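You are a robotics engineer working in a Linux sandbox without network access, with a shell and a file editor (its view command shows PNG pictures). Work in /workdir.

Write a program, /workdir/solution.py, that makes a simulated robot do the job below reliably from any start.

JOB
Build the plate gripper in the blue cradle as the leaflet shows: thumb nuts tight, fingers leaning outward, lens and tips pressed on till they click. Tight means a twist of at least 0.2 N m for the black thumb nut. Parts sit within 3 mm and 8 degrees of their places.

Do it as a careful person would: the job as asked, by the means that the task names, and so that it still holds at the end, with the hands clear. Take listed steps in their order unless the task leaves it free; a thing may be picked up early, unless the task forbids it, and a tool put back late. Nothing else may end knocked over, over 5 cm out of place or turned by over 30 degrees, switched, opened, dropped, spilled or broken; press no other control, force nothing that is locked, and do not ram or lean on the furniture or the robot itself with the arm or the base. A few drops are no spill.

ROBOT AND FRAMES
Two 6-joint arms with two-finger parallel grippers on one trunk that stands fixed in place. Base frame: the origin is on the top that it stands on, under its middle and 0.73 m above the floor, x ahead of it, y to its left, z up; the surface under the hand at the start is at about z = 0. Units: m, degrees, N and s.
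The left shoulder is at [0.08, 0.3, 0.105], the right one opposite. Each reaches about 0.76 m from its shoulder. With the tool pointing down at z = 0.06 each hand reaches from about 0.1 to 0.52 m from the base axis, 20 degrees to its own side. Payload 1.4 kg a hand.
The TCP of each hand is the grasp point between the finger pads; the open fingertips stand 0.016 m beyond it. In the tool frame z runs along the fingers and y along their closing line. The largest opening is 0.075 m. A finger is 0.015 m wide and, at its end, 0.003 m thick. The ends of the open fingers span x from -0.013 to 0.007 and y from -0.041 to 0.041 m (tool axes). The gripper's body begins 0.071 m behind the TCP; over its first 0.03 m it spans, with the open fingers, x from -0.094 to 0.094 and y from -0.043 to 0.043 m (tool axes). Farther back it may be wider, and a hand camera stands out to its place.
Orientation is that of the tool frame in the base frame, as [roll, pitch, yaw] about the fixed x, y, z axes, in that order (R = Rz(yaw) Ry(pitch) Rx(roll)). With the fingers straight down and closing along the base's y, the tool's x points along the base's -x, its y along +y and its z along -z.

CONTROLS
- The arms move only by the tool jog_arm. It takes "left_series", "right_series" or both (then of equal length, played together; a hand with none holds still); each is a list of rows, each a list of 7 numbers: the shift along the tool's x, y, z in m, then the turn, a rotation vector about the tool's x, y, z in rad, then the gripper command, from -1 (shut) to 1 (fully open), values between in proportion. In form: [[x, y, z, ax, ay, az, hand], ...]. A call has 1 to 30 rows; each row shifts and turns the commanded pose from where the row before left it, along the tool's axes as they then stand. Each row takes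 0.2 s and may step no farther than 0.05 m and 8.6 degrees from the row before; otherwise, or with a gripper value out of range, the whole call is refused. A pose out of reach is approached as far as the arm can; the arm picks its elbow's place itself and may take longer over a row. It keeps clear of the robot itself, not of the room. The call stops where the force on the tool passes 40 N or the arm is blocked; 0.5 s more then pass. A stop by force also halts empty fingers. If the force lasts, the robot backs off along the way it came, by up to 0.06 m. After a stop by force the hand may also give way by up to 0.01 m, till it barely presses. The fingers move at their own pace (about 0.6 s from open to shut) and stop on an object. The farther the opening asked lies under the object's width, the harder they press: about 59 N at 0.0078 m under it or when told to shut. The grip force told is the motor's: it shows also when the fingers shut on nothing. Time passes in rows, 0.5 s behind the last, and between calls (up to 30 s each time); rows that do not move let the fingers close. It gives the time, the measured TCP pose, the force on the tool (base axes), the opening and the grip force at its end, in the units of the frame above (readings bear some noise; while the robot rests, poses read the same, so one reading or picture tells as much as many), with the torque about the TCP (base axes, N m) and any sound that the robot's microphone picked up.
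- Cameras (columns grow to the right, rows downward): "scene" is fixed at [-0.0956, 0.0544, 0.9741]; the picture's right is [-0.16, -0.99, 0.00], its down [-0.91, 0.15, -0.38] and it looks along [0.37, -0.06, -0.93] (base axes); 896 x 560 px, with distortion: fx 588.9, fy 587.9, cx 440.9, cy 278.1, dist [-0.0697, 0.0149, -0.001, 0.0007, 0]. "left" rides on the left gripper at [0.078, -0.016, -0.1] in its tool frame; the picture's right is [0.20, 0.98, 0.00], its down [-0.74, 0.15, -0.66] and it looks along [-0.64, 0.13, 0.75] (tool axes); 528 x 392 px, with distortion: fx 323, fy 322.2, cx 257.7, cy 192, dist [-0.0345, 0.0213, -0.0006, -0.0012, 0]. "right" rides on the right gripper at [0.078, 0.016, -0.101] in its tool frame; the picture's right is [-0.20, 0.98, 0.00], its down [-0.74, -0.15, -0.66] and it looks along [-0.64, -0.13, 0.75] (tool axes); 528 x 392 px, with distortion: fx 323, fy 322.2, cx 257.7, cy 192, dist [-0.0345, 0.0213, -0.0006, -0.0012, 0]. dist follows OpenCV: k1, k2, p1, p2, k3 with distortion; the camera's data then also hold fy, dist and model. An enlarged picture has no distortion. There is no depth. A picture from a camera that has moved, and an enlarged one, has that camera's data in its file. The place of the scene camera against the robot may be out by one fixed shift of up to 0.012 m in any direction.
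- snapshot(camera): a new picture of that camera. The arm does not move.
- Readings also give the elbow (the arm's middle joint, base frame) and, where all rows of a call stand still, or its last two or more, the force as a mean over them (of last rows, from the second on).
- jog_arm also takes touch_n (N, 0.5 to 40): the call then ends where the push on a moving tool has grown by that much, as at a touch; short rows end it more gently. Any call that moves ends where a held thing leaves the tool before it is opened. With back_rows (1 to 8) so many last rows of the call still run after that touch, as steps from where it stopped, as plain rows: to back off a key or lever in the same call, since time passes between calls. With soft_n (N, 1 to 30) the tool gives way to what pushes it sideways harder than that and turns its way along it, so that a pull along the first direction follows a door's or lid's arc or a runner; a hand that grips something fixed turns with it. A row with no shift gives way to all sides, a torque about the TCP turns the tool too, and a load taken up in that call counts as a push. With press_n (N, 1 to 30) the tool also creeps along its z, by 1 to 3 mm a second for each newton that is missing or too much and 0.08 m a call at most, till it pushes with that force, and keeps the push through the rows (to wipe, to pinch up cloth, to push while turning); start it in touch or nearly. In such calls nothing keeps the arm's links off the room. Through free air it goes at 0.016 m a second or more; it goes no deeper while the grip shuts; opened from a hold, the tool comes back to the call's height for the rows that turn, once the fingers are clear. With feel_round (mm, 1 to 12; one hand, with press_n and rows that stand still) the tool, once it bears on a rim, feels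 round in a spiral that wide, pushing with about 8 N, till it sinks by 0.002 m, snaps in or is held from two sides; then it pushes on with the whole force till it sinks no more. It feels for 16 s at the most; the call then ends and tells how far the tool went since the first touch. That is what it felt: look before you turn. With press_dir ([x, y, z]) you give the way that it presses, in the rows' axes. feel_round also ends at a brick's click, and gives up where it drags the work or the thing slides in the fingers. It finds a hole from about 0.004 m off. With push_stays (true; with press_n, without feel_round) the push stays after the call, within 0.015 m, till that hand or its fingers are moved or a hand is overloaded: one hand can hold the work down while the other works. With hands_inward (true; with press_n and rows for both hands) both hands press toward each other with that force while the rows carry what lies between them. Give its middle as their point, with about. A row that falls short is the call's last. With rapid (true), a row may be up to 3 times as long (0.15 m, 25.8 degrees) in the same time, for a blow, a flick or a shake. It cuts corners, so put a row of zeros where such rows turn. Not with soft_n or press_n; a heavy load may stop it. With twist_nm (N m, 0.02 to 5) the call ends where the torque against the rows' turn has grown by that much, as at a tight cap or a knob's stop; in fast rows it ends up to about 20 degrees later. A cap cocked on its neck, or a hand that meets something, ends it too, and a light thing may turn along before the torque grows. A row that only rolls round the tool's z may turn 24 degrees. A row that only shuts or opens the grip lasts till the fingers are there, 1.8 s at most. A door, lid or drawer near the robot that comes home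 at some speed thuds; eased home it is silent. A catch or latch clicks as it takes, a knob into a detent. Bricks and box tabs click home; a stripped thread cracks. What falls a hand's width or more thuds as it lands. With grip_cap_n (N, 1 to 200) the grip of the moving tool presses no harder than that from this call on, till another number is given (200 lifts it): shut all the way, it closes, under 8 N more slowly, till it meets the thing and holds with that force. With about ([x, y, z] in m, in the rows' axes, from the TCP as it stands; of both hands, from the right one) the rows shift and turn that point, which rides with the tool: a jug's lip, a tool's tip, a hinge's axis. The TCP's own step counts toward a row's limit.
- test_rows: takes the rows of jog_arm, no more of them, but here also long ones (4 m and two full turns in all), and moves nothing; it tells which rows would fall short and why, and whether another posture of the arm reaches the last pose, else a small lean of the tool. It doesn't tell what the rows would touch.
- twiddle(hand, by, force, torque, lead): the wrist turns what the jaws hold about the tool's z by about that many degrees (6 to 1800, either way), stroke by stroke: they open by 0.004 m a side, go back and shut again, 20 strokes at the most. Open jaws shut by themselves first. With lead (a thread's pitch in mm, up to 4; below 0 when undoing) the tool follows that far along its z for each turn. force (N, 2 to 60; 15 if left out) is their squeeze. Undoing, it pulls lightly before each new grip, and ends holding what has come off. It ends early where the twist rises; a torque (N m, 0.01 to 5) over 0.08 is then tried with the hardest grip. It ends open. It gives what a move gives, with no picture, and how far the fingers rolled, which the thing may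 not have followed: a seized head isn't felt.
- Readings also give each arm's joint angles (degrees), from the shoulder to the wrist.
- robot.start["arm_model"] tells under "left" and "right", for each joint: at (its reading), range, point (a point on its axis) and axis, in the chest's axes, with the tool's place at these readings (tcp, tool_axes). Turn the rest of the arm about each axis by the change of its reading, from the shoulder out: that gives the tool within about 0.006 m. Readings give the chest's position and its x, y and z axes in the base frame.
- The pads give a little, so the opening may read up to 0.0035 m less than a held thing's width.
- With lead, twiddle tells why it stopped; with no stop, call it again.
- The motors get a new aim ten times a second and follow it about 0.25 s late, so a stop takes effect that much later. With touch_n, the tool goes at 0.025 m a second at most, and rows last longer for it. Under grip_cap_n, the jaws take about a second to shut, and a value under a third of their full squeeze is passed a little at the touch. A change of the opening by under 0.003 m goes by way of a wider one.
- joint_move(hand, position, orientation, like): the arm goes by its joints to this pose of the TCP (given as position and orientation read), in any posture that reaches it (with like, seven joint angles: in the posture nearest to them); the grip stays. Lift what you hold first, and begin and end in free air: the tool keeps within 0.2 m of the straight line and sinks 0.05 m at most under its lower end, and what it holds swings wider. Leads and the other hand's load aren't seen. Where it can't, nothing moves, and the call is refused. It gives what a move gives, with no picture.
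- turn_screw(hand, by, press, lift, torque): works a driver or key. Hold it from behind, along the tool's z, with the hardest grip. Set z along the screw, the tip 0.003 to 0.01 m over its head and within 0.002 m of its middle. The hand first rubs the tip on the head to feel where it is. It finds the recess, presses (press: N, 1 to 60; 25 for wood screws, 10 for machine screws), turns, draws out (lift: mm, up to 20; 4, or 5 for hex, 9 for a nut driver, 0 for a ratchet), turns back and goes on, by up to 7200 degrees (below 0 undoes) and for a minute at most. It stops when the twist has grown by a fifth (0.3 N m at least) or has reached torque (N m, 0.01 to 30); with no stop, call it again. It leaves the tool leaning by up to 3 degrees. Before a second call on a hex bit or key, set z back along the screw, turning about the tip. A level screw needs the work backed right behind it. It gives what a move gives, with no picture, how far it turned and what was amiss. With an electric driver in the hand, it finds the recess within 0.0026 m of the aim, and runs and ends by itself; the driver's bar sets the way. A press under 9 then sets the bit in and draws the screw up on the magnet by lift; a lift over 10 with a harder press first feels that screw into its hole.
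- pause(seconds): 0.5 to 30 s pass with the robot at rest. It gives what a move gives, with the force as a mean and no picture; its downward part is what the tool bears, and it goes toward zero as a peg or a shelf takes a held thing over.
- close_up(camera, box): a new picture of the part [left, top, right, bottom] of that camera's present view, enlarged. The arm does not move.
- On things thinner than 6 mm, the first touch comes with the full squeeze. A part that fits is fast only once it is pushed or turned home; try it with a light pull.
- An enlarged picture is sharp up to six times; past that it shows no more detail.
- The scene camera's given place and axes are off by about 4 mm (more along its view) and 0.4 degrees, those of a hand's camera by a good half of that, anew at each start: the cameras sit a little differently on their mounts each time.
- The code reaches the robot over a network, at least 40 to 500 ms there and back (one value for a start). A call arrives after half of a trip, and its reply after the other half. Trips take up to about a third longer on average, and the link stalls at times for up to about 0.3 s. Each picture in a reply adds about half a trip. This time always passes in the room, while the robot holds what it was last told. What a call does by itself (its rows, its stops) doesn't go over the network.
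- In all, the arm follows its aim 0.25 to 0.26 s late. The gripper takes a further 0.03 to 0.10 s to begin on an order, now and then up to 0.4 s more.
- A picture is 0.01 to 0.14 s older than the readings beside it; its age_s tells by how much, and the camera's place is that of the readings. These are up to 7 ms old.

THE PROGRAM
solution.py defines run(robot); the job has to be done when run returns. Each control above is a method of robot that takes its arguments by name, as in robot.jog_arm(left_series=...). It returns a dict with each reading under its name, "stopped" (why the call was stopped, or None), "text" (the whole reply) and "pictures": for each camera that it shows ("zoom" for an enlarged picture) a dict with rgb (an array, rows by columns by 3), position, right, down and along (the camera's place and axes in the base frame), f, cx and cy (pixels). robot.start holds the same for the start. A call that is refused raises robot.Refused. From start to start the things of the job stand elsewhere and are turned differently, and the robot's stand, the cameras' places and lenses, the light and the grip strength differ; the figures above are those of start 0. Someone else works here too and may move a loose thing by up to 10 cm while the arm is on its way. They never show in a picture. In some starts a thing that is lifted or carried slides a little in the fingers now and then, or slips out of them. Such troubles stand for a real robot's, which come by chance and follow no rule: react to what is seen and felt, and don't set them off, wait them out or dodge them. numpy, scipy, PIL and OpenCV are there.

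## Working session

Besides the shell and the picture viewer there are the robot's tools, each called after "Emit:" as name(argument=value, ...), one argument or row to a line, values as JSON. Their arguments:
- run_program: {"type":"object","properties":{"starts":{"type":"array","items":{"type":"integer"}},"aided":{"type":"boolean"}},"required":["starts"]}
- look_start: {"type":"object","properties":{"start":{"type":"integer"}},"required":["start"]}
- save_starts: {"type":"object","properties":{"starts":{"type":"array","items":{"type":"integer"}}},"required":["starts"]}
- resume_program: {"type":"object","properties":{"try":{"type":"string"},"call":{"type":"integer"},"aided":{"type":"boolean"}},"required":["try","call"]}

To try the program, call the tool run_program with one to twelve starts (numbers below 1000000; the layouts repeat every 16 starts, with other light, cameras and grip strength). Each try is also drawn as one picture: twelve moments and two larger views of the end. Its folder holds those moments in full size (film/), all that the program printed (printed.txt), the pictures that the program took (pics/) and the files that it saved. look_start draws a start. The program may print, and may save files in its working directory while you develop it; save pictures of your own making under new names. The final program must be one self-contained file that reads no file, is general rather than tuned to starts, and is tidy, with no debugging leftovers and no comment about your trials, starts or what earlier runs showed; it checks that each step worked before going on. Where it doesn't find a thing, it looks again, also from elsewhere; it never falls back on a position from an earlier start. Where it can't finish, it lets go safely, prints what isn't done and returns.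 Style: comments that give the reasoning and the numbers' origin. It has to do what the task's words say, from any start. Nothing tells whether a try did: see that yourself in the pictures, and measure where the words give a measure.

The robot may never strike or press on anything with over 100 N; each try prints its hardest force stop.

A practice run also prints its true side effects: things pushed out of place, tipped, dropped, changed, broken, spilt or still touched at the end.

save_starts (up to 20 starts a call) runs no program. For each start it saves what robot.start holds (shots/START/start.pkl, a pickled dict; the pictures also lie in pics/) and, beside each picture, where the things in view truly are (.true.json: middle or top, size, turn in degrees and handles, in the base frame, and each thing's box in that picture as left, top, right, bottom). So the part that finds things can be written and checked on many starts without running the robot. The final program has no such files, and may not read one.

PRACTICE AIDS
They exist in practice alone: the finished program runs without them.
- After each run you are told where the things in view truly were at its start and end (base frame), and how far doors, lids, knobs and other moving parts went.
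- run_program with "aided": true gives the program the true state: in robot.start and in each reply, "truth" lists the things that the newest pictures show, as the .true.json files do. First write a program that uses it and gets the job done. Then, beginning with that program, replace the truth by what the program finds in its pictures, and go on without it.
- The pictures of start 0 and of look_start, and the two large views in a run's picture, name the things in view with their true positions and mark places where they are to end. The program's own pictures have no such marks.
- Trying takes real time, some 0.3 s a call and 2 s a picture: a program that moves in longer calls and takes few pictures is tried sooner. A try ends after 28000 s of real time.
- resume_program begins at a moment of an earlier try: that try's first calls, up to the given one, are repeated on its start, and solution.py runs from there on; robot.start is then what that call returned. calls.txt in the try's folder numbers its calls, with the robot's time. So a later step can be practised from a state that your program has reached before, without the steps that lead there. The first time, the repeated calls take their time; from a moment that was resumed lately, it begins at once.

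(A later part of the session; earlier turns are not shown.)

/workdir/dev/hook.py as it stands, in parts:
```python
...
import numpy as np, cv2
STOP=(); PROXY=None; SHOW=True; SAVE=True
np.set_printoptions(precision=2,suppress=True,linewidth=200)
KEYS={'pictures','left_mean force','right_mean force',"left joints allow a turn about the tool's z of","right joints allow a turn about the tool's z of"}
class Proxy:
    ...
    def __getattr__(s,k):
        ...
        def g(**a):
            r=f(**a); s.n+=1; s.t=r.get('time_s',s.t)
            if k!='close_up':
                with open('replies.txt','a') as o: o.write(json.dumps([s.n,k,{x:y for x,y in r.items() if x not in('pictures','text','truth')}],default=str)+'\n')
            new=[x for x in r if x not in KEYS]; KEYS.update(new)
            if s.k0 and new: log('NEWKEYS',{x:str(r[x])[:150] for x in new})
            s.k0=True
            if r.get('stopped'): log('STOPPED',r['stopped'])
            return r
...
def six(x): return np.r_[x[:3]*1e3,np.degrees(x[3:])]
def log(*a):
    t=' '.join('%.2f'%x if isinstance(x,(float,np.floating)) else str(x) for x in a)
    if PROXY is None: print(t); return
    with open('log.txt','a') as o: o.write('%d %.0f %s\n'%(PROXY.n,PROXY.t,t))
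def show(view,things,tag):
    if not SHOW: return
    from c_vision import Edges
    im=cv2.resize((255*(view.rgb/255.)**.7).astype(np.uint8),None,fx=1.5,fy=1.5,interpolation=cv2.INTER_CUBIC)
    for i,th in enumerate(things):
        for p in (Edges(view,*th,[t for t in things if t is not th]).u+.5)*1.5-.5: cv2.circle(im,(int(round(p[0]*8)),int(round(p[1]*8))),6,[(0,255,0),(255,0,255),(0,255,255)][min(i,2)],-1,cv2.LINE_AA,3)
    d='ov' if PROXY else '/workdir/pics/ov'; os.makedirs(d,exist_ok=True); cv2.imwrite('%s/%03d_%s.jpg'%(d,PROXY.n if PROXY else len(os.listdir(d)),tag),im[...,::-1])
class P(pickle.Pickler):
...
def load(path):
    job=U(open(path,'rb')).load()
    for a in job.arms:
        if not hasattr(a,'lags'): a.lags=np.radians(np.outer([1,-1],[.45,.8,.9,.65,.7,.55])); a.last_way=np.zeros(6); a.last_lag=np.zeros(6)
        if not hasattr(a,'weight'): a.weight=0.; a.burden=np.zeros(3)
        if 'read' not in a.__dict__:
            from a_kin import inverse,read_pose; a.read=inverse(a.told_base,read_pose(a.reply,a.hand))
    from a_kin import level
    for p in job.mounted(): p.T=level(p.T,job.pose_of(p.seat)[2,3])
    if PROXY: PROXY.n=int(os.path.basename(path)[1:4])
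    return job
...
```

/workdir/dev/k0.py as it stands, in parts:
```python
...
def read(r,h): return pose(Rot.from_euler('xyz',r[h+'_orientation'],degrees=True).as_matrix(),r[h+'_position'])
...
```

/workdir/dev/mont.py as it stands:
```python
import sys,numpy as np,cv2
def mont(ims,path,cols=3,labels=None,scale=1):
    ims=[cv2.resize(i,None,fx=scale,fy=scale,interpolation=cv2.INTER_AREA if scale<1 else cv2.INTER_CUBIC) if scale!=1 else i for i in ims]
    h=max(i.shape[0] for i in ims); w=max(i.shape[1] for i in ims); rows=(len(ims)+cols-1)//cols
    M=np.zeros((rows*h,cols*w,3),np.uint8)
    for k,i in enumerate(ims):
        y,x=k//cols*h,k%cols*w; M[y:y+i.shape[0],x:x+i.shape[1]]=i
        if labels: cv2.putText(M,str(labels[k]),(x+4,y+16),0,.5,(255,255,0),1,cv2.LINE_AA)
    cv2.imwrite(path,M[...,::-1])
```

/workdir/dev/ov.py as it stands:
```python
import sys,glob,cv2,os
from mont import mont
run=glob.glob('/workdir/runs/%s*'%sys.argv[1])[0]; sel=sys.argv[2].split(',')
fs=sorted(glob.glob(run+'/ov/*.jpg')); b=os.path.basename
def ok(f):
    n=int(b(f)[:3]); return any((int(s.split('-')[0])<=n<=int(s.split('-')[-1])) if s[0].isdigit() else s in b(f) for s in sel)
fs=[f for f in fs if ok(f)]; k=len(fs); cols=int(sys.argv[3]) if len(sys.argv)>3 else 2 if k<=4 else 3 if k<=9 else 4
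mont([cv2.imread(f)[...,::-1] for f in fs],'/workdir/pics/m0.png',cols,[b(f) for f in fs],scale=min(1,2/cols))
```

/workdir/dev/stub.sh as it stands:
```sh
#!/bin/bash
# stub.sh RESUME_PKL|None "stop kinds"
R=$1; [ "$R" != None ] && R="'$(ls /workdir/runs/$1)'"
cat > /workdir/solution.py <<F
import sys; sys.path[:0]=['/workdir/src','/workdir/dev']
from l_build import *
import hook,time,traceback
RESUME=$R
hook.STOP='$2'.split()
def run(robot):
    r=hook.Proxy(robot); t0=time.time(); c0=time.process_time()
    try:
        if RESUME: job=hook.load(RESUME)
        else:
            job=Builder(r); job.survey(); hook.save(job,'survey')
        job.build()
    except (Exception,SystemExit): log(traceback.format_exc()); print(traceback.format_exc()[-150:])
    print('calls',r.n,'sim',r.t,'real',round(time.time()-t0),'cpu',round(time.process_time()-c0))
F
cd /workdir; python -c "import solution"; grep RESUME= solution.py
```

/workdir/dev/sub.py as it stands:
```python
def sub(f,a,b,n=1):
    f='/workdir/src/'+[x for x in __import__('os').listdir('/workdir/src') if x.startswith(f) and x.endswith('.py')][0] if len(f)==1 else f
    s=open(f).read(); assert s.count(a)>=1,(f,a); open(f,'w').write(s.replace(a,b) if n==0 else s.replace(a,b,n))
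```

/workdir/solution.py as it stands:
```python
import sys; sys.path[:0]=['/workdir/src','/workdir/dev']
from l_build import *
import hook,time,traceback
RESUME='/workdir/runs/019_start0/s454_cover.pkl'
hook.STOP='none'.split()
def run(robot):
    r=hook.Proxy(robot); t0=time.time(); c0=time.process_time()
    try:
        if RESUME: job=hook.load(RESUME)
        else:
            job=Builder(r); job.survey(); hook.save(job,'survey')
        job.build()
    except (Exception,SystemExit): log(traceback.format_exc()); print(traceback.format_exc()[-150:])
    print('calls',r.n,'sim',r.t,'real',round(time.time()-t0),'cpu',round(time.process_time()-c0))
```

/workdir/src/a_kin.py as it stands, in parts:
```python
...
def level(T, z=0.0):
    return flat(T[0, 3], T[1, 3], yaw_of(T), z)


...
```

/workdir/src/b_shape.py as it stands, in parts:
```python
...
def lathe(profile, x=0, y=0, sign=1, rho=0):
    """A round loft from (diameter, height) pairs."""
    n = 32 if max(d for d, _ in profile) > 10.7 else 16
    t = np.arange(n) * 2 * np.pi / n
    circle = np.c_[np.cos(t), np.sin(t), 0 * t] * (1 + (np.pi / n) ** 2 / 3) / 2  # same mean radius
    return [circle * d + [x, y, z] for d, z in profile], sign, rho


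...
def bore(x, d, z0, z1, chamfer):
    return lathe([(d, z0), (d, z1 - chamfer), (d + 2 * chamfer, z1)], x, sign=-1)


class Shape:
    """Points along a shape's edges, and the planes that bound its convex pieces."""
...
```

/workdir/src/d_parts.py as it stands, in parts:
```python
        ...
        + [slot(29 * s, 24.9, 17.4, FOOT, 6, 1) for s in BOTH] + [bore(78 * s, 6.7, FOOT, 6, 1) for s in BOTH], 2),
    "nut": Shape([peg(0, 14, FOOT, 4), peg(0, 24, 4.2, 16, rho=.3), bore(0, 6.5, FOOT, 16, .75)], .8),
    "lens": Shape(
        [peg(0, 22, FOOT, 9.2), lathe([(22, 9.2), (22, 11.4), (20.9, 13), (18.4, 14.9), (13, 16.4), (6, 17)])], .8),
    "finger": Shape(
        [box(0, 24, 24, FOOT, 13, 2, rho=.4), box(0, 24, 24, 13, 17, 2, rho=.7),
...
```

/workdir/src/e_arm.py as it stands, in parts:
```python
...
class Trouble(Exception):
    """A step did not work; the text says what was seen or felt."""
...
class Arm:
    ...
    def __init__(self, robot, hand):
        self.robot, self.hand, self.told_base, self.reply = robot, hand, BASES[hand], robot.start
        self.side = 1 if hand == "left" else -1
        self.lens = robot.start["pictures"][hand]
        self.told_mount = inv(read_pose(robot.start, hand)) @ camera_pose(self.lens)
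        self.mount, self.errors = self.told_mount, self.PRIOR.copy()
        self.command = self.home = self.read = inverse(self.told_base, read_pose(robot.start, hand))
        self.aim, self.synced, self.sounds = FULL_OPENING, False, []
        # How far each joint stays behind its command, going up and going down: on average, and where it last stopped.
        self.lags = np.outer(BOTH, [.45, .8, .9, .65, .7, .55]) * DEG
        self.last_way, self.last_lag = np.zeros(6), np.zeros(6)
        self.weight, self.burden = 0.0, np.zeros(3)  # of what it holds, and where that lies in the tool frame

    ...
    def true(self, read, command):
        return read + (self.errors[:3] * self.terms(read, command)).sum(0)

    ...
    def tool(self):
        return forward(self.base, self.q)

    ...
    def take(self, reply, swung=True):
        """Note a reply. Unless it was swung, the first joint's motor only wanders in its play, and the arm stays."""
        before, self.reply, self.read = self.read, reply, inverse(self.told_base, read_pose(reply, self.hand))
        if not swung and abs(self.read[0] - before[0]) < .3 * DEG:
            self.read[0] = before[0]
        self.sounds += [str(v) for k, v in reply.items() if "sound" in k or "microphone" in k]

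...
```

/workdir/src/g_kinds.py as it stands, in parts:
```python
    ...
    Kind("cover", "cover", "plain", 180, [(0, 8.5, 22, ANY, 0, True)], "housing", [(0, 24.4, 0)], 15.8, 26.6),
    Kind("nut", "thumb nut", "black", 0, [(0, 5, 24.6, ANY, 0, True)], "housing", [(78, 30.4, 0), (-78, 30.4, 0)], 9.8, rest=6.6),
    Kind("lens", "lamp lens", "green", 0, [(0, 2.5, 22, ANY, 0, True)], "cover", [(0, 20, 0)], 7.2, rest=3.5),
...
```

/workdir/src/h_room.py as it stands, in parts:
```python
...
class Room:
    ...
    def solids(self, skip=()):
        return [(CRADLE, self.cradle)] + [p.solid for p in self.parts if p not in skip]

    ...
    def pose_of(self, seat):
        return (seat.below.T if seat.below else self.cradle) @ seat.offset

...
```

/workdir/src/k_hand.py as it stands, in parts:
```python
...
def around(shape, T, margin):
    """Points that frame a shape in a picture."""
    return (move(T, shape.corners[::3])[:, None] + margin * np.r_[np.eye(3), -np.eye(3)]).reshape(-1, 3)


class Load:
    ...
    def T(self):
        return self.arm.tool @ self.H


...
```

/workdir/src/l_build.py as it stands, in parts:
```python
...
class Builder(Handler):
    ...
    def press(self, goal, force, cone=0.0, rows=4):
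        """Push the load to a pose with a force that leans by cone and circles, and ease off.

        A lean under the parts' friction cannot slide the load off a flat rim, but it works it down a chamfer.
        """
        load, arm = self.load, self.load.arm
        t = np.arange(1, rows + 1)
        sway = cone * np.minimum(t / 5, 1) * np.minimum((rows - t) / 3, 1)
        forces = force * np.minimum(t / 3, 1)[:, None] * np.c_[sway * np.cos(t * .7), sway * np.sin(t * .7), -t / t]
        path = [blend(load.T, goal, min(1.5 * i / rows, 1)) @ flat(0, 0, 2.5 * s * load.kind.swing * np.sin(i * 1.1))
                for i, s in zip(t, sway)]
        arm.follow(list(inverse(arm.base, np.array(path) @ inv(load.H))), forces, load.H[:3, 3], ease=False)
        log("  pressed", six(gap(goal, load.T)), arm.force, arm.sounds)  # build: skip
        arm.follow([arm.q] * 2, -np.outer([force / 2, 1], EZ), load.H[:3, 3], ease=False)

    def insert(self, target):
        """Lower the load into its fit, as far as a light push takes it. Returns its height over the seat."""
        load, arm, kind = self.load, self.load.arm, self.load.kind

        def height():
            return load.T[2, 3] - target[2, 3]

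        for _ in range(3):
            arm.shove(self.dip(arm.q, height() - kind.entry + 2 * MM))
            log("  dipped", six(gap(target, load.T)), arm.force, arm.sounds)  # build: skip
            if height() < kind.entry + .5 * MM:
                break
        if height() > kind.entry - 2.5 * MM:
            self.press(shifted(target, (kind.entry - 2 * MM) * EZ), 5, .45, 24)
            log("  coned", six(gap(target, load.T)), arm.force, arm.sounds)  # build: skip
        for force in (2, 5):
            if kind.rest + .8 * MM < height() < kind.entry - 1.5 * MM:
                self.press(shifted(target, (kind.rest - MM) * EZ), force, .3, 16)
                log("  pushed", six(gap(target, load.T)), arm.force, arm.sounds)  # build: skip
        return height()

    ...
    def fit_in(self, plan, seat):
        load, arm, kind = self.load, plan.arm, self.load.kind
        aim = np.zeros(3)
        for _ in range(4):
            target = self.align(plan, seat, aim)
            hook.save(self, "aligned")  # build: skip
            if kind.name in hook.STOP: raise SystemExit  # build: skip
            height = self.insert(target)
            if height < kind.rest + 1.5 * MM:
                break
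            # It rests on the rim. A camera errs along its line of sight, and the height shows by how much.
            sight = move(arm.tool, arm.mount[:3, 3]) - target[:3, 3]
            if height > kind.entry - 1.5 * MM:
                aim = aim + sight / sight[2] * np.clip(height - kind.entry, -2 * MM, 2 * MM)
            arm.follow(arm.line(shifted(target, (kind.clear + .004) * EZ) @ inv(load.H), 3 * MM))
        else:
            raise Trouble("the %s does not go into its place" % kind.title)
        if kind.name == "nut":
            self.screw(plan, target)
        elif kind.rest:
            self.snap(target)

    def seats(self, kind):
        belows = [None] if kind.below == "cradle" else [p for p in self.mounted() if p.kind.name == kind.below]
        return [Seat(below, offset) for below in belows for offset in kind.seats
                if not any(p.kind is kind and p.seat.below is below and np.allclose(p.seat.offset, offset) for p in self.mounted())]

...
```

View /workdir/pics/m0.png

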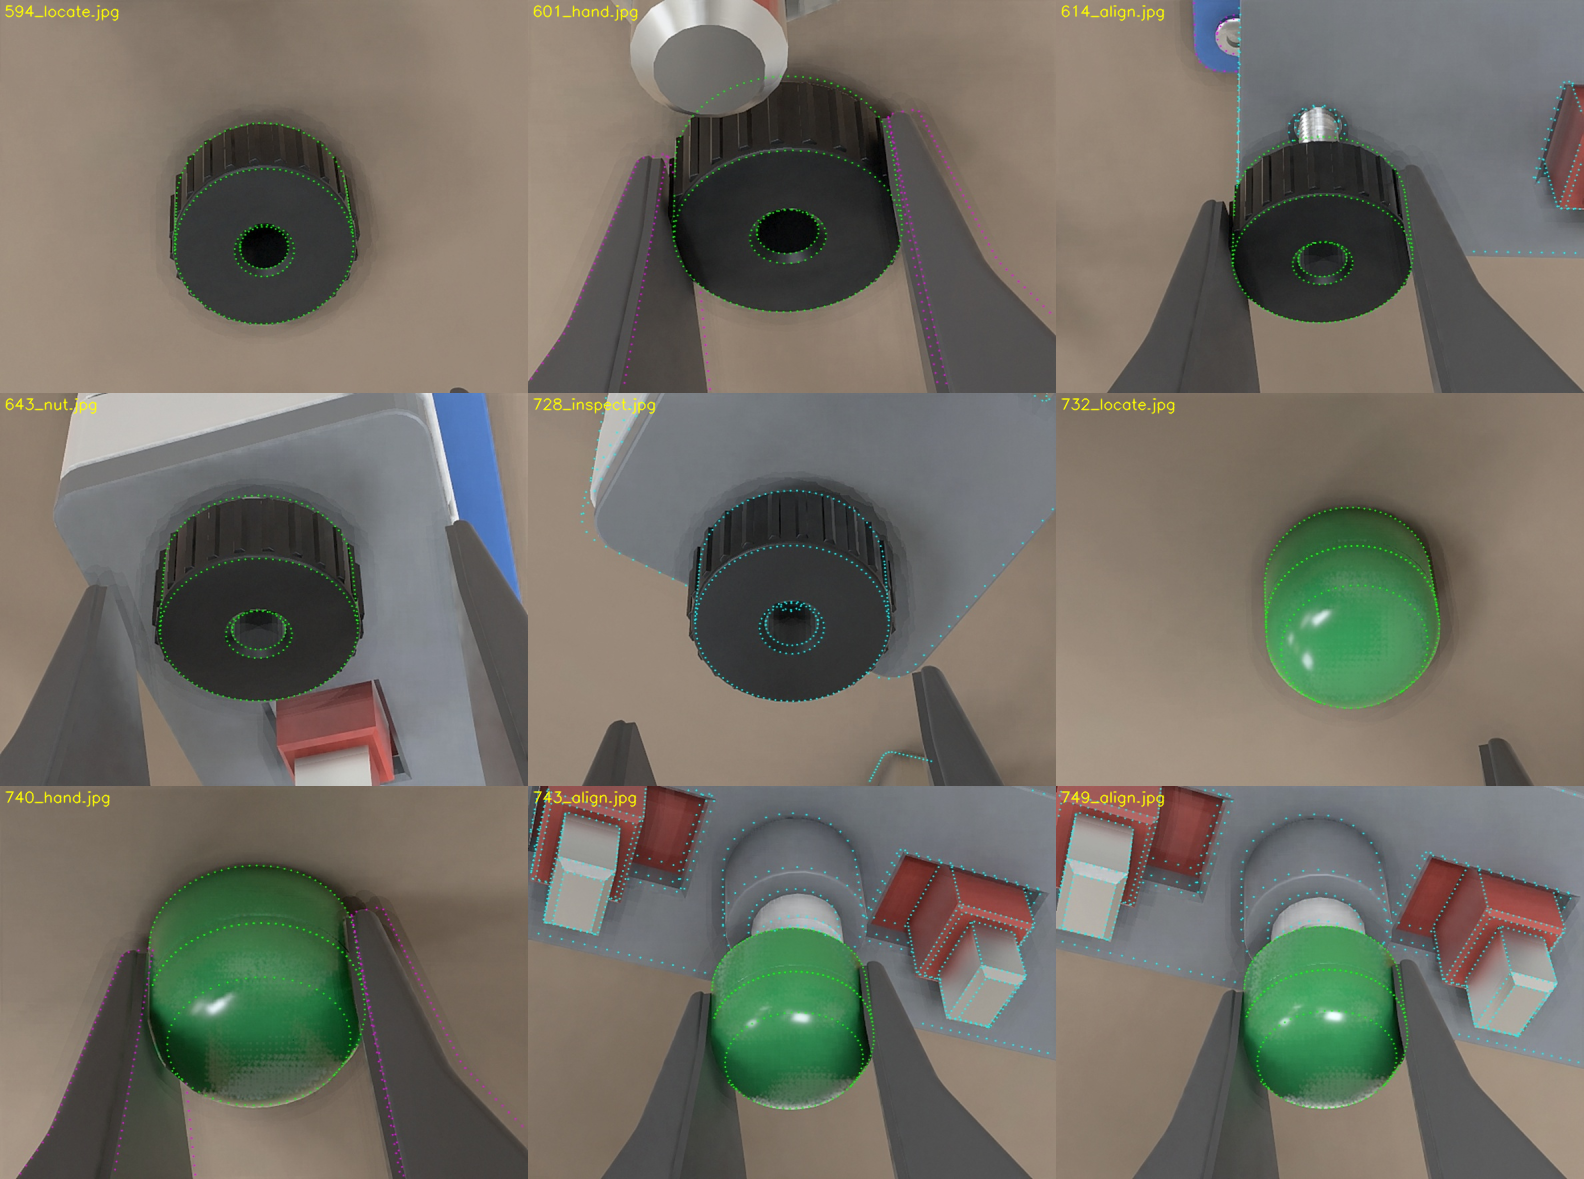

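```bash
cd /workdir; python - <<'E'
import json,glob
f=glob.glob('shots/0/**/*scene*.true.json',recursive=True)[0]
d=json.load(open(f))
for t in (d if isinstance(d,list) else d.get('things',d)):
    print({k:v for k,v in t.items() if k!='box'})
E
cat dev/lay.py; ls runs/025_start0 runs/025_start0/pics | head -40
```

```text
{'name': 'drive motor', 'centre': [0.193, 0.126, 0.025], 'size': [0.044, 0.028, 0.05], 'yaw': -164.0, 'tilt': 0, 'foot_top_z': [0.0, 0.05]}
{'name': 'gripper housing', 'centre': [0.323, 0.263, 0.02], 'size': [0.18, 0.052, 0.04], 'yaw': -22.0, 'tilt': 0, 'foot_top_z': [0.0, 0.04]}
{'name': 'crank disc', 'centre': [0.406, 0.086, 0.008], 'size': [0.032, 0.032, 0.015], 'yaw': 112.0, 'tilt': 0, 'foot_top_z': [0.0, 0.015]}
{'name': 'gripper cover', 'centre': [0.38, -0.088, 0.014], 'size': [0.18, 0.052, 0.027], 'yaw': -82.0, 'tilt': 0, 'foot_top_z': [0.0, 0.027]}
{'name': 'jaw slider', 'centre': [0.472, -0.058, 0.017], 'size': [0.042, 0.043, 0.034], 'yaw': -112.0, 'tilt': 0, 'foot_top_z': [0.0, 0.034]}
{'name': 'gripper finger', 'centre': [0.384, -0.281, 0.032], 'size': [0.032, 0.024, 0.063], 'yaw': 104.0, 'tilt': 0, 'foot_top_z': [0.0, 0.063]}
{'name': 'jaw slider', 'centre': [0.386, -0.221, 0.017], 'size': [0.042, 0.043, 0.034], 'yaw': -98.0, 'tilt': 0, 'foot_top_z': [0.0, 0.034]}
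{'name': 'gripper finger', 'centre': [0.219, -0.21, 0.032], 'size': [0.032, 0.024, 0.063], 'yaw': 161.0, 'tilt': 0, 'foot_top_z': [0.0, 0.063]}
{'name': 'lamp lens', 'centre': [0.18, -0.316, 0.009], 'size': [0.022, 0.022, 0.017], 'yaw': 111.0, 'tilt': 0, 'foot_top_z': [0.0, 0.017]}
{'name': 'black thumb nut', 'centre': [0.322, 0.062, 0.008], 'size': [0.025, 0.025, 0.016], 'yaw': -141.0, 'tilt': 0, 'foot_top_z': [0.0, 0.016]}
{'name': 'finger tip', 'centre': [0.359, -0.383, 0.009], 'size': [0.017, 0.017, 0.018], 'yaw': -60.0, 'tilt': 0, 'foot_top_z': [0.0, 0.018]}
{'name': 'black thumb nut', 'centre': [0.441, -0.275, 0.008], 'size': [0.025, 0.025, 0.016], 'yaw': 70.0, 'tilt': 0, 'foot_top_z': [0.0, 0.016]}
{'name': 'finger tip', 'centre': [0.505, -0.144, 0.009], 'size': [0.017, 0.017, 0.018], 'yaw': -67.0, 'tilt': 0, 'foot_top_z': [0.0, 0.018]}
{'name': 'leaflet', 'centre': [0.634, -0.12, 0.133], 'size': [0.42, 0.193, 0.265], 'yaw': -90.0, 'tilt': 0, 'foot_top_z': [0.0, 0.265]}
from t0 import *
import os
class R: pass
def cradles():
    if os.path.exists('/workdir/dev/cradles.pkl'): return pickle.load(open('/workdir/dev/cradles.pkl','rb'))
    out={}
    for s in range(16):
        S=pickle.load(open(f'/workdir/shots/{s}/start.pkl','rb'))
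        p=undist(S['pictures']['scene']); v=View(p,camera_pose(p))
        body=[(SHAPES[n],T) for n,T in tposes(s)]
        best=max((fit([v],body,pose(p=[x,y,0]),loose(20,20,1,1),(5,3,2,1.3,.9)) for x in(-.01,0,.01) for y in(-.01,0,.01)),key=lambda f:f[1])
        v.place(inv(best[0])@v.camera,[])
        L=np.log(v.rgb+10.); G=v.ground(np.dstack(np.meshgrid(np.arange(896),np.arange(560))))
        lf=[t for t in truth(s) if t['name']=='leaflet'][0]; LT=flat(*lf['centre'][:2],lf['yaw']*DEG)
        m=((L[...,2]-L[...,0])>.45)&(G[...,0]>.1)&(G[...,0]<.5)&(abs(G[...,1])<.45)
        sp=v.ground(middle_of(blobs(m,100)[0]),.015)
        C,sc,H=search(v,CRADLE,flat(sp[0],sp[1],np.arange(0,180,5)*DEG),.06,loose(30,.1,.1,5))
        out[s]=flat(C[0,3],C[1,3],yaw_of(C)); print(s,round(best[1],2),round(sc,2),C[:2,3],yaw_of(C)/DEG,lf['centre'],lf['yaw'],lf['size'])
    pickle.dump(out,open('/workdir/dev/cradles.pkl','wb')); return out
if __name__=='__main__': cradles()
runs/025_start0:
calls.txt
film
film.png
log.txt
moves.pkl
ov
pics
printed.txt
replies.txt
s469_aligned.pkl
s489_aligned.pkl
s590_nut.pkl
s614_aligned.pkl
s630_aligned.pkl
s728_nut.pkl
s749_aligned.pkl
solution.py

runs/025_start0/pics:
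508_zoom.json
508_zoom.png
511_zoom.json
511_zoom.png
512_zoom.json
512_zoom.png
513_zoom.json
513_zoom.png
514_zoom.json
514_zoom.png
519_zoom.json
519_zoom.png
521_zoom.json
521_zoom.png
522_zoom.json
522_zoom.png
524_zoom.json
524_zoom.png
531_zoom.json
531_zoom.png
```

```bash
cd /workdir/dev; sed -n 1,57p m0.py | cut -c1-260
```

```text
from v0 import *
def box(x,y,sx,sy,z0,z1,r=0,ch=0,rho=0):
    s=[rect(x,y,sx,sy,z0,r),rect(x,y,sx,sy,z1-ch,r)]
    if ch: s.append(rect(x,y,sx-2*ch,sy-2*ch,z1,r))
    return s,1,rho
def peg(x,d,z0,z1,ch=0,rho=0,y=0):
    s=[ring(x,y,d,z0),ring(x,y,d,z1-ch)]
    if ch: s.append(s[1]*[0,0,0]+np.c_[x+(s[1][:,0]-x)*(d-2*ch)/d,y+(s[1][:,1]-y)*(d-2*ch)/d,np.full(len(s[1]),z1)])
    return s,1,rho
def lathe(prof,x=0,sign=1,rho=0,y=0):
    b=ring(0,0,max(d for d,z in prof),0)/max(d for d,z in prof)
    return [b*d+[x,y,z] for d,z in prof],sign,rho
def bore(x,d,z0,z1,ch): return lathe([(d,z0),(d,z1-ch),(d+2*ch,z1)],x,-1)
def slot(x,sx,sy,z0,z1,ch=0):
    s=[rect(x,0,sx,sy,z0),rect(x,0,sx,sy,z1-ch)]
    if ch: s.append(rect(x,0,sx+2*ch,sy+2*ch,z1))
    return s,-1,0
class P(dict):
    __getattr__=dict.__getitem__
def cradle(p):
    L=[box(0,0,p.L,p.W,0,p.h,5,rho=.6),box(0,0,p.fx,p.fy,p.h,p.fz,1.5,rho=.5),slot(0,p.ix,p.iy,p.iz,p.fz,p.ic)]
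    for s in(1,-1):
        L+=[box(s*p.bx,0,p.bl,p.bw,p.h,p.bz,rho=.6),peg(s*p.px,p.pd,p.bz,p.pz,1.1)]
        L+=[peg(s*p.sx,p.sd,p.h,p.sz,y=t*p.sy) for t in(1,-1)]
    return L
def motor(p):
    return [box(0,0,p.L,p.W,0,p.z1,rho=.8),box(0,0,p.L-p.i,p.W-p.i,p.z1,p.z2,rho=.8),box(0,0,p.L,p.W,p.z2,p.h,rho=.8),peg(0,p.bd,p.h,p.bz,p.bc),box(0,0,p.sx,p.sy,p.bz,p.H,ch=p.sc)]
def housing(p):
    L=[box(0,0,p.L,p.W,0,p.h,4,rho=.6),slot(0,p.cx,p.cy,p.lz,p.h),slot(0,p.cx,p.ly,p.fz,p.lz),bore(0,p.hd,0,p.fz,1)]
    for s in(1,-1): L+=[peg(s*p.sx,p.sd,p.h,p.H,1),bore(s*p.px,p.pd,0,p.fz,1)]
    return L
def cover(p):
    L=[box(0,0,p.L,p.W,0,p.h,4,rho=.6),peg(0,p.bd,p.h,p.bz,p.bc),peg(0,p.ld,p.bz,p.H,p.lc)]
    for s in(1,-1): L+=[slot(s*p.wx,p.wl,p.ww,0,p.h,p.wc),bore(s*p.sx,p.sd,0,p.h,1)]
    return L
def disc(p): return [peg(0,p.d,0,p.h,rho=.4),slot(0,p.sx,p.sy,0,p.h,p.sc)]+[peg(s*p.px,p.pd,p.h,p.H,p.pc) for s in(1,-1)]
def slider(p): return [box(0,0,p.L,p.W,0,p.h,2,rho=.5),slot(p.sx,p.sl,p.sw,0,p.h,p.sc),box(p.px,0,p.pl,p.pw,p.h,p.pz,ch=p.pc),box(p.px,0,p.tl,p.tw,p.pz,p.H,ch=p.tc)]
def finger(p):
    t=(p.z1-p.h)/(p.z2-p.h); a0,a2,b0,b2=p.a0,p.x1-p.l1/2,p.b0,p.x1+p.l1/2; a1=a0+t*(a2-a0)
    sec=lambda a,b,z: rect((a+b)/2,0,b-a,p.w0,z)
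    return [box(0,0,p.L,p.W,0,p.z0,2,rho=.4),box(0,0,p.L,p.W,p.z0,p.h,2,rho=.7),([sec(a0,b0,p.h),sec(a1,b2,p.z1),sec(a2,b2,p.z2)],1,.8),peg(p.x1,p.pd,p.z2,p.H,p.pc)]
def nut(p): return [peg(0,p.bd,0,p.z0),lathe([(p.dr,p.z0),(p.dr,p.z1),(p.d,p.z1+.3),(p.d,p.H)],rho=.3),bore(0,p.hd,0,p.H,p.hc)]
def tip(p): return [lathe([(p.d,0),(p.d,p.z0)]),lathe([(p.d,p.z0),(p.d,p.z1),(p.d1,p.H)])]
def lens(p): return [lathe([(p.d,0),(p.d,p.z0)]),lathe([(p.d,p.z0),(p.d,p.z1),(p.d2,p.z2),(p.d3,p.z3),(p.d4,p.z4),(p.d5,p.H)])]
PAR=dict(
 cradle=(cradle,2.5,P(L=200,W=70,h=8,fx=60,fy=44,fz=22,ix=45,iy=29,iz=8,ic=1.2,bx=67,bl=26,bw=40,bz=42,px=60,pd=6,pz=49,sx=91,sy=25,sd=9,sz=9.5),['L']),
 motor=(motor,1.2,P(L=44,W=28,z1=6,z2=27,i=0,h=34,bd=16,bz=39,bc=1.2,sx=9,sy=5,H=50,sc=1.2),['L','W','H','i']),
 housing=(housing,2.5,P(L=180,W=52,h=24,cx=132,cy=44,lz=17,ly=36,fz=7,hd=17,sx=78,sd=6,H=40,px=60,pd=7),['L','H']),
 cover=(cover,2.,P(L=180,W=52,h=6,bd=22,bz=20,bc=0,ld=14,H=27,lc=1,wx=29,wl=24,ww=17,wc=1,sx=78,sd=7),['L','bc','lc','wc']),
 disc=(disc,.8,P(d=32,h=8,sx=9.7,sy=5.7,sc=.8,px=11.5,pd=5,H=15,pc=1),['d']),
 slider=(slider,1.,P(L=42,W=43,h=7,sx=-12,sl=6,sw=24,sc=1,px=9,pl=14,pw=16,pz=22,pc=1,tl=8,tw=12,H=34,tc=1.2),['L']),
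 finger=(finger,1.,P(L=24,W=24,z0=14,h=17,a0=-8,b0=8,w0=14,x1=14,l1=12,z1=42,z2=53,pd=8,H=64,pc=1.2),['L','W']),
 nut=(nut,.8,P(bd=14,z0=5,d=24,dr=24.6,z1=15,H=16,hd=6.5,hc=.8),['H','d','bd']),
 tip=(tip,.8,P(d=17,z0=12,z1=15,d1=12,H=17.5),['d']),
 lens=(lens,.8,P(d=22,z0=9,z1=11.5,d2=21,z2=13.3,d3=18.6,z3=15,d4=13,z4=16.4,d5=6,H=17),['d','H','d2','d3','d4','d5']))
def build(n,p=None,counts=None):
    f,sp,q,_=PAR[n]; return Shape(f(q if p is None else p),sp,counts)
```

```bash
cd /workdir; grep -o '"heard": "[^"]*"' runs/0*/replies.txt | sort | uniq -c | head; python - <<'E'
import sys; sys.path.insert(0,'dev')
from sub import sub
sub('d','''Shape([peg(0, 14, FOOT, 4), peg(0, 24, 4.2, 16, rho=.3), bore(0, 6.5, FOOT, 16, .75)], .8)''','''Shape([peg(0, 14.5, FOOT, 4), peg(0, 25, 4.2, 16, rho=.3), bore(0, 6.8, FOOT, 16, .8)], .8)''')
sub('d','''Shape(
        [peg(0, 22, FOOT, 9.2), lathe([(22, 9.2), (22, 11.4), (20.9, 13), (18.4, 14.9), (13, 16.4), (6, 17)])], .8),''','''Shape([lathe([(22, FOOT), (22, 11.2), (21, 13), (18.4, 14.7), (13, 16.3), (5, 17)])], .8),''')
sub('g','(0, 5, 24.6, ANY, 0, True)','(0, 5, 25, ANY, 0, True)')
sub('e','''        self.sounds += [str(v) for k, v in reply.items() if "sound" in k or "microphone" in k]''','''        self.clicked |= any(word in str(reply.get("heard")) for word in ("snap", "click"))''')
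sub('e','self.aim, self.synced, self.sounds = FULL_OPENING, False, []','self.aim, self.synced, self.clicked = FULL_OPENING, False, False')
s=open('src/l_build.py').read().replace('arm.sounds','arm.clicked'); open('src/l_build.py','w').write(s)
sub('l','''        arm.clicked = []
        for force in (10, 15, 20, 26, 32):
            self.press(level(load.T, load.T[2, 3]), force, rows=8)
            log("  snap", force, six(gap(target, load.T)), arm.clicked)  # build: skip
            if any("click" in sound for sound in arm.clicked):
                return
        raise Trouble("the %s does not click" % load.kind.title)''','''        for force in (8, 12, 17, 23):
            if not arm.clicked:
                self.press(level(load.T, load.T[2, 3]), force, .1, 10)
                log("  snap", force, six(gap(target, load.T)), arm.clicked)  # build: skip
        if not arm.clicked:
            raise Trouble("the %s does not click" % load.kind.title)''')
sub('l','''            height = self.insert(target)
            if height < kind.rest + 1.5 * MM:''','''            arm.clicked = False
            height = self.insert(target)
            if height < kind.rest + 1.5 * MM or kind.rest and arm.clicked:''')
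sub('l','''if kind.rest + .8 * MM < height() < kind.entry - 1.5 * MM:''','''if kind.rest + .8 * MM < height() < kind.entry - 1.5 * MM and not arm.clicked:''')
h=open('dev/hook.py').read()
h=h.replace("""            new=[x for x in r if x not in KEYS]; KEYS.update(new)
            if s.k0 and new: log('NEWKEYS',{x:str(r[x])[:150] for x in new})
            s.k0=True
""","""            new=[x for x in r if x not in KEYS and k!='close_up']; KEYS.update(new)
            if s.k0 and new: log('NEWKEYS',{x:str(r[x])[:150] for x in new})
            s.k0|=k!='close_up'
            if r.get('heard'): log('HEARD',r['heard'])
""")
h=h.replace("""    d='ov' if PROXY""","""    if PROXY and DUMP:
        from g_kinds import KINDS
        from d_parts import CRADLE
        names={id(k.shape):k.name for k in KINDS.values()}; names[id(CRADLE)]='cradle'
        os.makedirs('vw',exist_ok=True)
        pickle.dump(dict(png=cv2.imencode('.png',view.rgb)[1],f=view.f,c=view.c,camera=view.camera,tool=view.tool,width=view.arm.width,things=[(names.get(id(s)),T) for s,T in things]),open('vw/%03d_%s.pkl'%(PROXY.n,tag),'wb'))
    d='ov' if PROXY""").replace("SAVE=True","SAVE=True; DUMP=True")
h=h.replace("        if not hasattr(a,'weight')","        a.__dict__.setdefault('clicked',False)\n        if not hasattr(a,'weight')")
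open('dev/hook.py','w').write(h)
E
cat > dev/lg.sh <<'E'
#!/bin/bash
# lg.sh RUN [extra grep -v patterns]
grep -v -e trim -e below -e ' assembly' -e ' load' -e '   nut' -e 'stroke' ${2:+-E -e "$2"} /workdir/runs/$1*/log.txt | cut -c1-170
E
chmod +x dev/lg.sh; dev/stub.sh 025_start0/s728_nut.pkl none; df -h /workdir | tail -1; du -sh runs
```

```text
      1 runs/025_start0/replies.txt:"heard": "snap"
RESUME='/workdir/runs/025_start0/s728_nut.pkl'
/dev/vda        252G  2.9G   79G   4% /
778M	runs
```

Emit:
resume_program(
  try="025_start0",
  call=728,
)

```text
start 0: the program ran to its end; ended at 1920 s after 188 calls; force stops 0; side effects: none; picture: runs/026_start0/film.png
truly, at the start (base frame, m): drive motor middle [0.193, 0.126, 0.025], turned -164.0 degrees; gripper housing middle [0.323, 0.263, 0.02], turned -22.0 degrees; crank disc middle [0.406, 0.086, 0.008], turned 112.0 degrees; gripper cover middle [0.38, -0.088, 0.014], turned -82.0 degrees; jaw slider middle [0.472, -0.058, 0.017], turned -112.0 degrees; gripper finger middle [0.384, -0.281, 0.032], turned 104.0 degrees; jaw slider middle [0.386, -0.221, 0.017], turned -98.0 degrees; gripper finger middle [0.219, -0.21, 0.032], turned 161.0 degrees; lamp lens middle [0.18, -0.316, 0.009], turned 111.0 degrees; black thumb nut middle [0.322, 0.062, 0.008], turned -141.0 degrees; finger tip middle [0.359, -0.383, 0.009], turned -60.0 degrees; black thumb nut middle [0.441, -0.275, 0.008], turned 70.0 degrees; finger tip middle [0.505, -0.144, 0.009], turned -67.0 degrees; leaflet middle [0.634, -0.12, 0.133], turned -90.0 degrees
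truly, at the end (base frame, m): gripper housing middle [0.295, -0.12, 0.062], turned -90.0 degrees; gripper cover middle [0.295, -0.12, 0.08], turned -90.0 degrees; jaw slider middle [0.294, -0.143, 0.076], turned -90.0 degrees; gripper finger middle [0.294, -0.156, 0.112], turned -90.0 degrees; jaw slider middle [0.294, -0.096, 0.076], turned 90.0 degrees; gripper finger middle [0.294, -0.083, 0.112], turned 90.0 degrees; lamp lens middle [0.295, -0.12, 0.095], turned -176.0 degrees; black thumb nut middle [0.295, -0.042, 0.081], turned -173.0 degrees; finger tip middle [0.294, -0.166, 0.143], turned -14.0 degrees; black thumb nut middle [0.295, -0.198, 0.081], turned 55.0 degrees; finger tip middle [0.294, -0.073, 0.142], turned -34.0 degrees; leaflet middle [0.634, -0.12, 0.133], turned -90.0 degrees
calls 916 sim 1918.8 real 577 cpu 40
```

```bash
cd /workdir; dev/lg.sh 026 'pressed|  off'; cd dev; python ov.py 026 hand,inspect 4
```

```text
728 0 plan lens right (0, 8, 0) True 0.02 36.00 29.00
732 1546 locate lens [ 4.21  0.76  1.11 -0.18  0.34 -0.  ] 0.77
732 1546 plan lens right (0, 8, 0) True 0.02 36.00 29.00
735 1550 locate lens [-0.35 -0.04 -0.13 -0.04  0.03 -0.  ] 0.76
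741 1562 at grasp [-0.74 -0.24 -0.17 -0.05  0.16  0.96] [ 0.3  0.6 -0.1]
742 1563 gripped 20.60 22.00 59.00
743 1563 in hand [-1.01 -0.28  0.35 -0.15  0.29 -0.41] 0.63
764 1600   dipped [-0.35 -0.37  5.11 -0.2   1.74  0.1 ] [ 1.  -0.8  0.1] False
765 1606 NEWKEYS {'heard': 'snap'}
765 1606 HEARD snap
766 1607   coned [ 0.75  0.46 -0.53 -0.08  0.14 -1.17] [1.6 1.3 1.5] True
770 1611   inspect [ 0.21  0.04 -0.14  0.07  0.01 -0.07] 0.73 [ 0.35  0.13 -0.43  0.26  0.28 -0.19] 0.73
770 1611 plan finger left (0, 32, 180) True 2.39 38.00 31.00
775 1631 locate finger [1.24 1.12 0.5  0.24 0.47 0.98] 0.59
789 1658 at grasp [-0.49  1.61 -1.89  0.16 -0.07  0.1 ] [-0.1  2.3 -0.8]
790 1659 gripped 23.20 24.00 58.80
791 1659 in hand [ 0.98  0.22 -0.63  0.09 -0.11 -0.54] 0.57
819 1709   dipped [ 0.22 -0.82 12.06  2.72 -0.3   0.24] [-1.6  0.9 -0.8] False
821 1716   coned [-1.47 -0.71 -1.99  0.92 -0.08 -1.27] [ 1.1 -1.2 -1.1] False
825 1722   inspect [-0.1   0.33  0.26 -0.14  0.43  1.73] 0.58 [-0.19  0.78  0.89 -0.53  0.46  1.99] 0.61
825 1722 plan finger right (0, 8, 180) True 0.13 38.00 31.00
829 1737 locate finger [ 2.98 -0.25 -0.62 -0.66  0.16  0.11] 0.66
832 1746 at grasp [-0.97 -0.18 -0.19  0.04  0.13 -0.12] [ 0.5 -0.8  0. ]
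833 1747 gripped 23.60 24.00 58.50
834 1747 in hand [-1.42  0.81 -0.08 -1.25 -0.12 -1.16] 0.54
844 1770   dipped [ 0.49 -0.1   8.91 -0.38  1.96  0.17] [ 0.2  0.1 -0.4] False
846 1776   pushed [ 1.48 -0.86 -1.25  0.07  0.06  0.18] [-0.57 -0.17  0.78] False
850 1781   inspect [-0.45  0.24  0.    0.2   0.1   1.16] 0.62 [-0.47  0.14  0.23  0.25  0.08  1.17] 0.62
850 1781 plan tip right (0, 16, 0) True 0.50 31.00 24.00
853 1790 locate tip [ 2.68  1.26  0.98  0.01 -0.28  0.  ] 0.73
858 1801 at grasp [ 0.64 -0.5  -0.02  0.01 -0.22 -0.04] [-2.1 -0.2  0. ]
859 1802 gripped 15.90 17.00 58.90
860 1802 in hand [-0.16 -0.98  0.55 -0.04  0.17  0.17] 0.64
871 1824   dipped [ 0.11  0.17 10.67 -0.2   1.34 -0.91] [-1.5 -1.2 -0.5] False
873 1831   coned [-2.67  1.27  5.33  0.42  0.91 -0.78] [-1.2  1.2  0.4] False
875 1837   pushed [ 1.54  1.41  4.68  0.93 -0.2   0.39] [-0.71 -0.07  0.56] False
877 1841   snap 8 [2.19 4.51 2.78 0.74 0.55 0.61] False
879 1846   snap 12 [1.09 5.65 2.48 0.38 0.64 0.86] False
880 1848 HEARD snap
881 1850   snap 17 [ 0.67  7.18 -0.82  0.27  0.35  1.17] True
885 1854   inspect [ 0.01  0.02  0.03  0.67 -0.01  0.17] 0.42 [ 0.26  1.07 -1.64 -1.18  8.34  0.93] 0.46
885 1854 plan tip right (0, 16, 0) True 0.21 31.00 24.00
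888 1863 locate tip [-2.22 -0.24  1.53 -0.36 -0.33  0.  ] 0.72
893 1874 at grasp [-0.24  0.49 -0.26  0.64  0.21  0.04] [-1.4 -1.2  0.4]
894 1875 gripped 16.00 17.00 59.10
895 1875 in hand [-0.67 -0.63 -0.03 -0.23  0.29 -0.45] 0.63
902 1890   dipped [ 0.42  0.08  9.45 -0.28  1.13 -0.26] [-0.8 -0.3  0.1] False
904 1897   coned [-3.65  0.17  4.72 -0.01  0.77 -0.62] [ 0.9  0.2 -0.1] False
906 1902   snap 8 [-2.37 -2.79  3.71 -0.76 -0.49 -0.47] False
908 1906   snap 12 [ 1.01 -6.    2.31 -1.    0.13 -0.41] False
910 1910   snap 17 [ 1.61 -8.68  1.05  0.23 -0.55 -0.48] False
911 1914 HEARD snap
912 1915   snap 23 [ 1.87 -8.57 -0.35 -0.17  0.78 -0.03] True
916 1919   inspect [ 0.07  0.07 -0.14 -0.81  0.01 -0.08] 0.48 [ 0.46 -0.01  2.12 -2.95 -0.48 -1.47] 0.38
```

View /workdir/pics/m0.png

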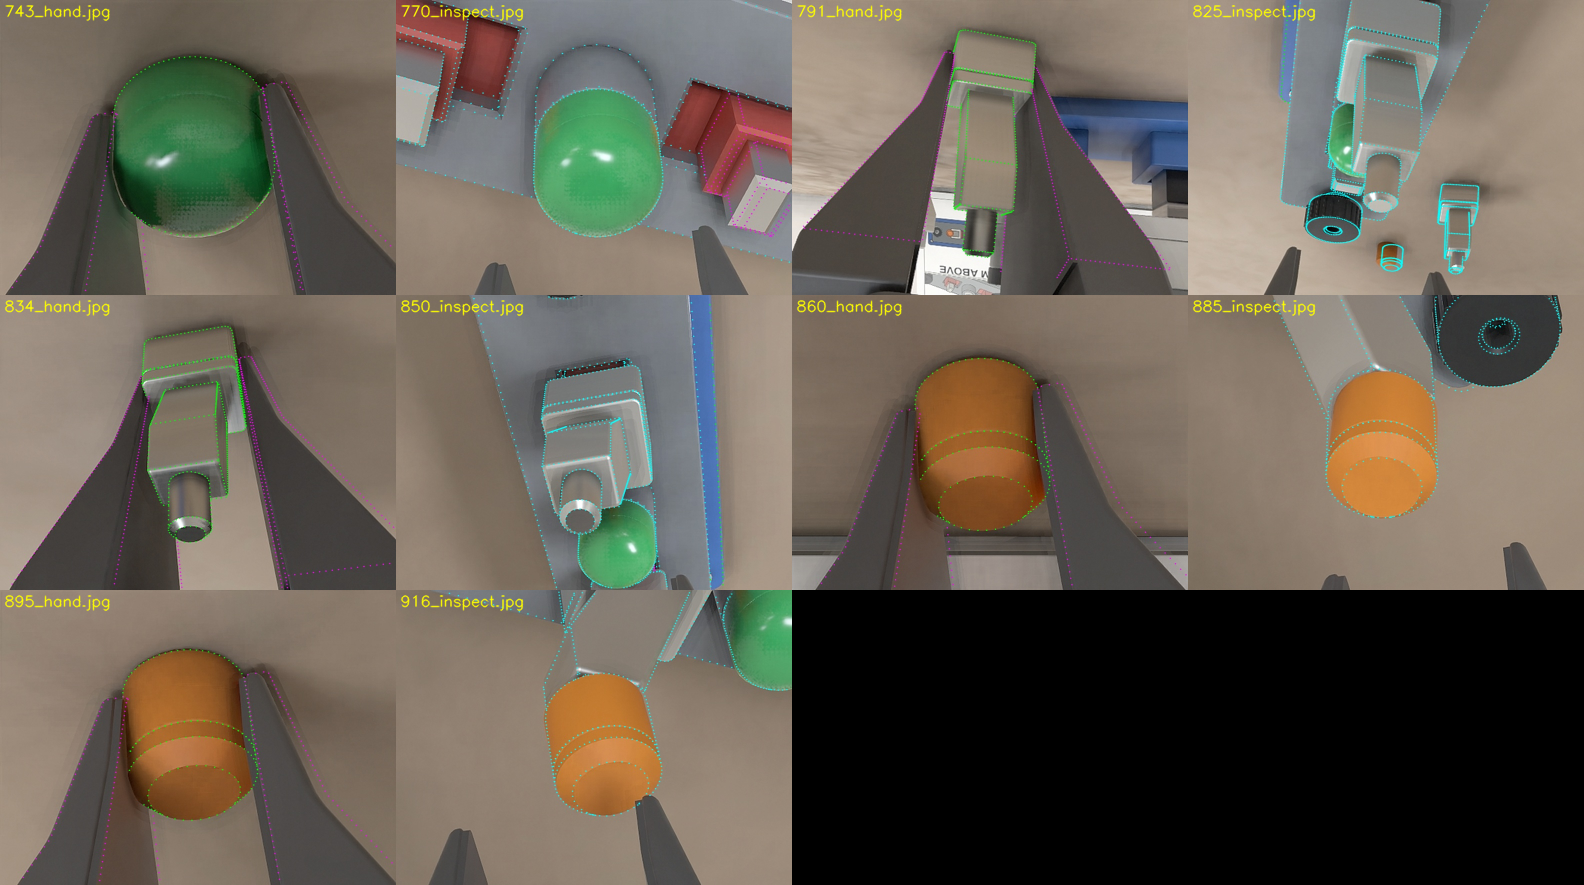

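```bash
cd /workdir; ls runs/026_start0/*.pkl; sed -n '/^90[0-9]/p;/^91[0-9]/p' runs/026_start0/log.txt | grep -e pressed -e snap -e coned| cut -c1-150; cat > solution.py <<'E'
import sys; sys.path[:0]=['/workdir/src','/workdir/dev']
from l_build import *
import hook,time,traceback,glob
def run(robot):
    r=hook.Proxy(robot)
    job=hook.load(sorted(glob.glob('/workdir/runs/026_start0/s9*_aligned.pkl'))[0])
    load=job.load; arm=load.arm; seat=job.seats(KINDS['tip'])[0]
    T=job.pose_of(seat); target=level(load.T,T[2,3])
    def look(tag):
        v=arm.look(around(load.kind.shape,load.T,.02)); show(v,[(load.kind.shape,v.tool@load.H)]+job.solids([load.part]),tag)
    look('a'); h=job.insert(target); look('b')
    for force in (10,17,23):
        if not arm.clicked:
            job.press(level(target,load.T[2,3]),force,.1,10); log('snap',force,six(gap(target,load.T))); look('c')
E
```

```text
runs/026_start0/moves.pkl
runs/026_start0/s763_aligned.pkl
runs/026_start0/s770_lens.pkl
runs/026_start0/s818_aligned.pkl
runs/026_start0/s825_finger.pkl
runs/026_start0/s843_aligned.pkl
runs/026_start0/s850_finger.pkl
runs/026_start0/s870_aligned.pkl
runs/026_start0/s885_tip.pkl
runs/026_start0/s901_aligned.pkl
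runs/026_start0/s916_tip.pkl
903 1896   pressed [-3.1  -0.32 -4.5  -0.02  0.72 -0.68] [0.6 0.7 2.6] False
904 1897   coned [-3.65  0.17  4.72 -0.01  0.77 -0.62] [ 0.9  0.2 -0.1] False
905 1900   pressed [ 1.81 -3.5  -1.1  -0.76 -0.53  0.11] [1.2 0.1 7.3] False
906 1902   snap 8 [-2.37 -2.79  3.71 -0.76 -0.49 -0.47] False
907 1905   pressed [ 3.01 -3.39 -0.97 -1.23  0.26  0.21] [-0.5 -0.8  9.5] False
908 1906   snap 12 [ 1.01 -6.    2.31 -1.    0.13 -0.41] False
909 1909   pressed [ 0.53 -5.29 -1.98 -0.63 -0.3  -0.11] [ 0.1  0.  15.3] False
910 1910   snap 17 [ 1.61 -8.68  1.05  0.23 -0.55 -0.48] False
911 1914 HEARD snap
911 1914   pressed [-0.28 -3.62 -5.18 -1.49  1.3   0.1 ] [-0.6 -0.4 18.4] True
912 1915   snap 23 [ 1.87 -8.57 -0.35 -0.17  0.78 -0.03] True
```

Emit:
resume_program(
  try="026_start0",
  call=901,
)

```text
start 0: the program ran to its end; ended at 1898 s after 5 calls; force stops 0; side effects: grip tip0 is still touched; picture: runs/027_start0/film.png
truly, at the start (base frame, m): drive motor middle [0.193, 0.126, 0.025], turned -164.0 degrees; gripper housing middle [0.323, 0.263, 0.02], turned -22.0 degrees; crank disc middle [0.406, 0.086, 0.008], turned 112.0 degrees; gripper cover middle [0.38, -0.088, 0.014], turned -82.0 degrees; jaw slider middle [0.472, -0.058, 0.017], turned -112.0 degrees; gripper finger middle [0.384, -0.281, 0.032], turned 104.0 degrees; jaw slider middle [0.386, -0.221, 0.017], turned -98.0 degrees; gripper finger middle [0.219, -0.21, 0.032], turned 161.0 degrees; lamp lens middle [0.18, -0.316, 0.009], turned 111.0 degrees; black thumb nut middle [0.322, 0.062, 0.008], turned -141.0 degrees; finger tip middle [0.359, -0.383, 0.009], turned -60.0 degrees; black thumb nut middle [0.441, -0.275, 0.008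], turned 70.0 degrees; finger tip middle [0.505, -0.144, 0.009], turned -67.0 degrees; leaflet middle [0.634, -0.12, 0.133], turned -90.0 degrees
truly, at the end (base frame, m): gripper housing middle [0.295, -0.12, 0.062], turned -90.0 degrees; gripper cover middle [0.295, -0.12, 0.08], turned -90.0 degrees; jaw slider middle [0.294, -0.143, 0.076], turned -90.0 degrees; gripper finger middle [0.292, -0.157, 0.113], turned -91.0 degrees; jaw slider middle [0.294, -0.096, 0.076], turned 90.0 degrees; gripper finger middle [0.294, -0.083, 0.112], turned 90.0 degrees; lamp lens middle [0.295, -0.12, 0.095], turned -177.0 degrees; black thumb nut middle [0.295, -0.042, 0.081], turned -173.0 degrees; finger tip middle [0.289, -0.168, 0.148], turned -16.0 degrees; black thumb nut middle [0.295, -0.198, 0.081], turned 55.0 degrees; finger tip middle [0.294, -0.074, 0.143], turned -35.0 degrees; leaflet middle [0.634, -0.12, 0.133], turned -90.0 degrees
```

```bash
cd /workdir; sed -i "s/    look('a');/    arm.clicked=False; look('a');/" solution.py
```

```text
(no output)
```

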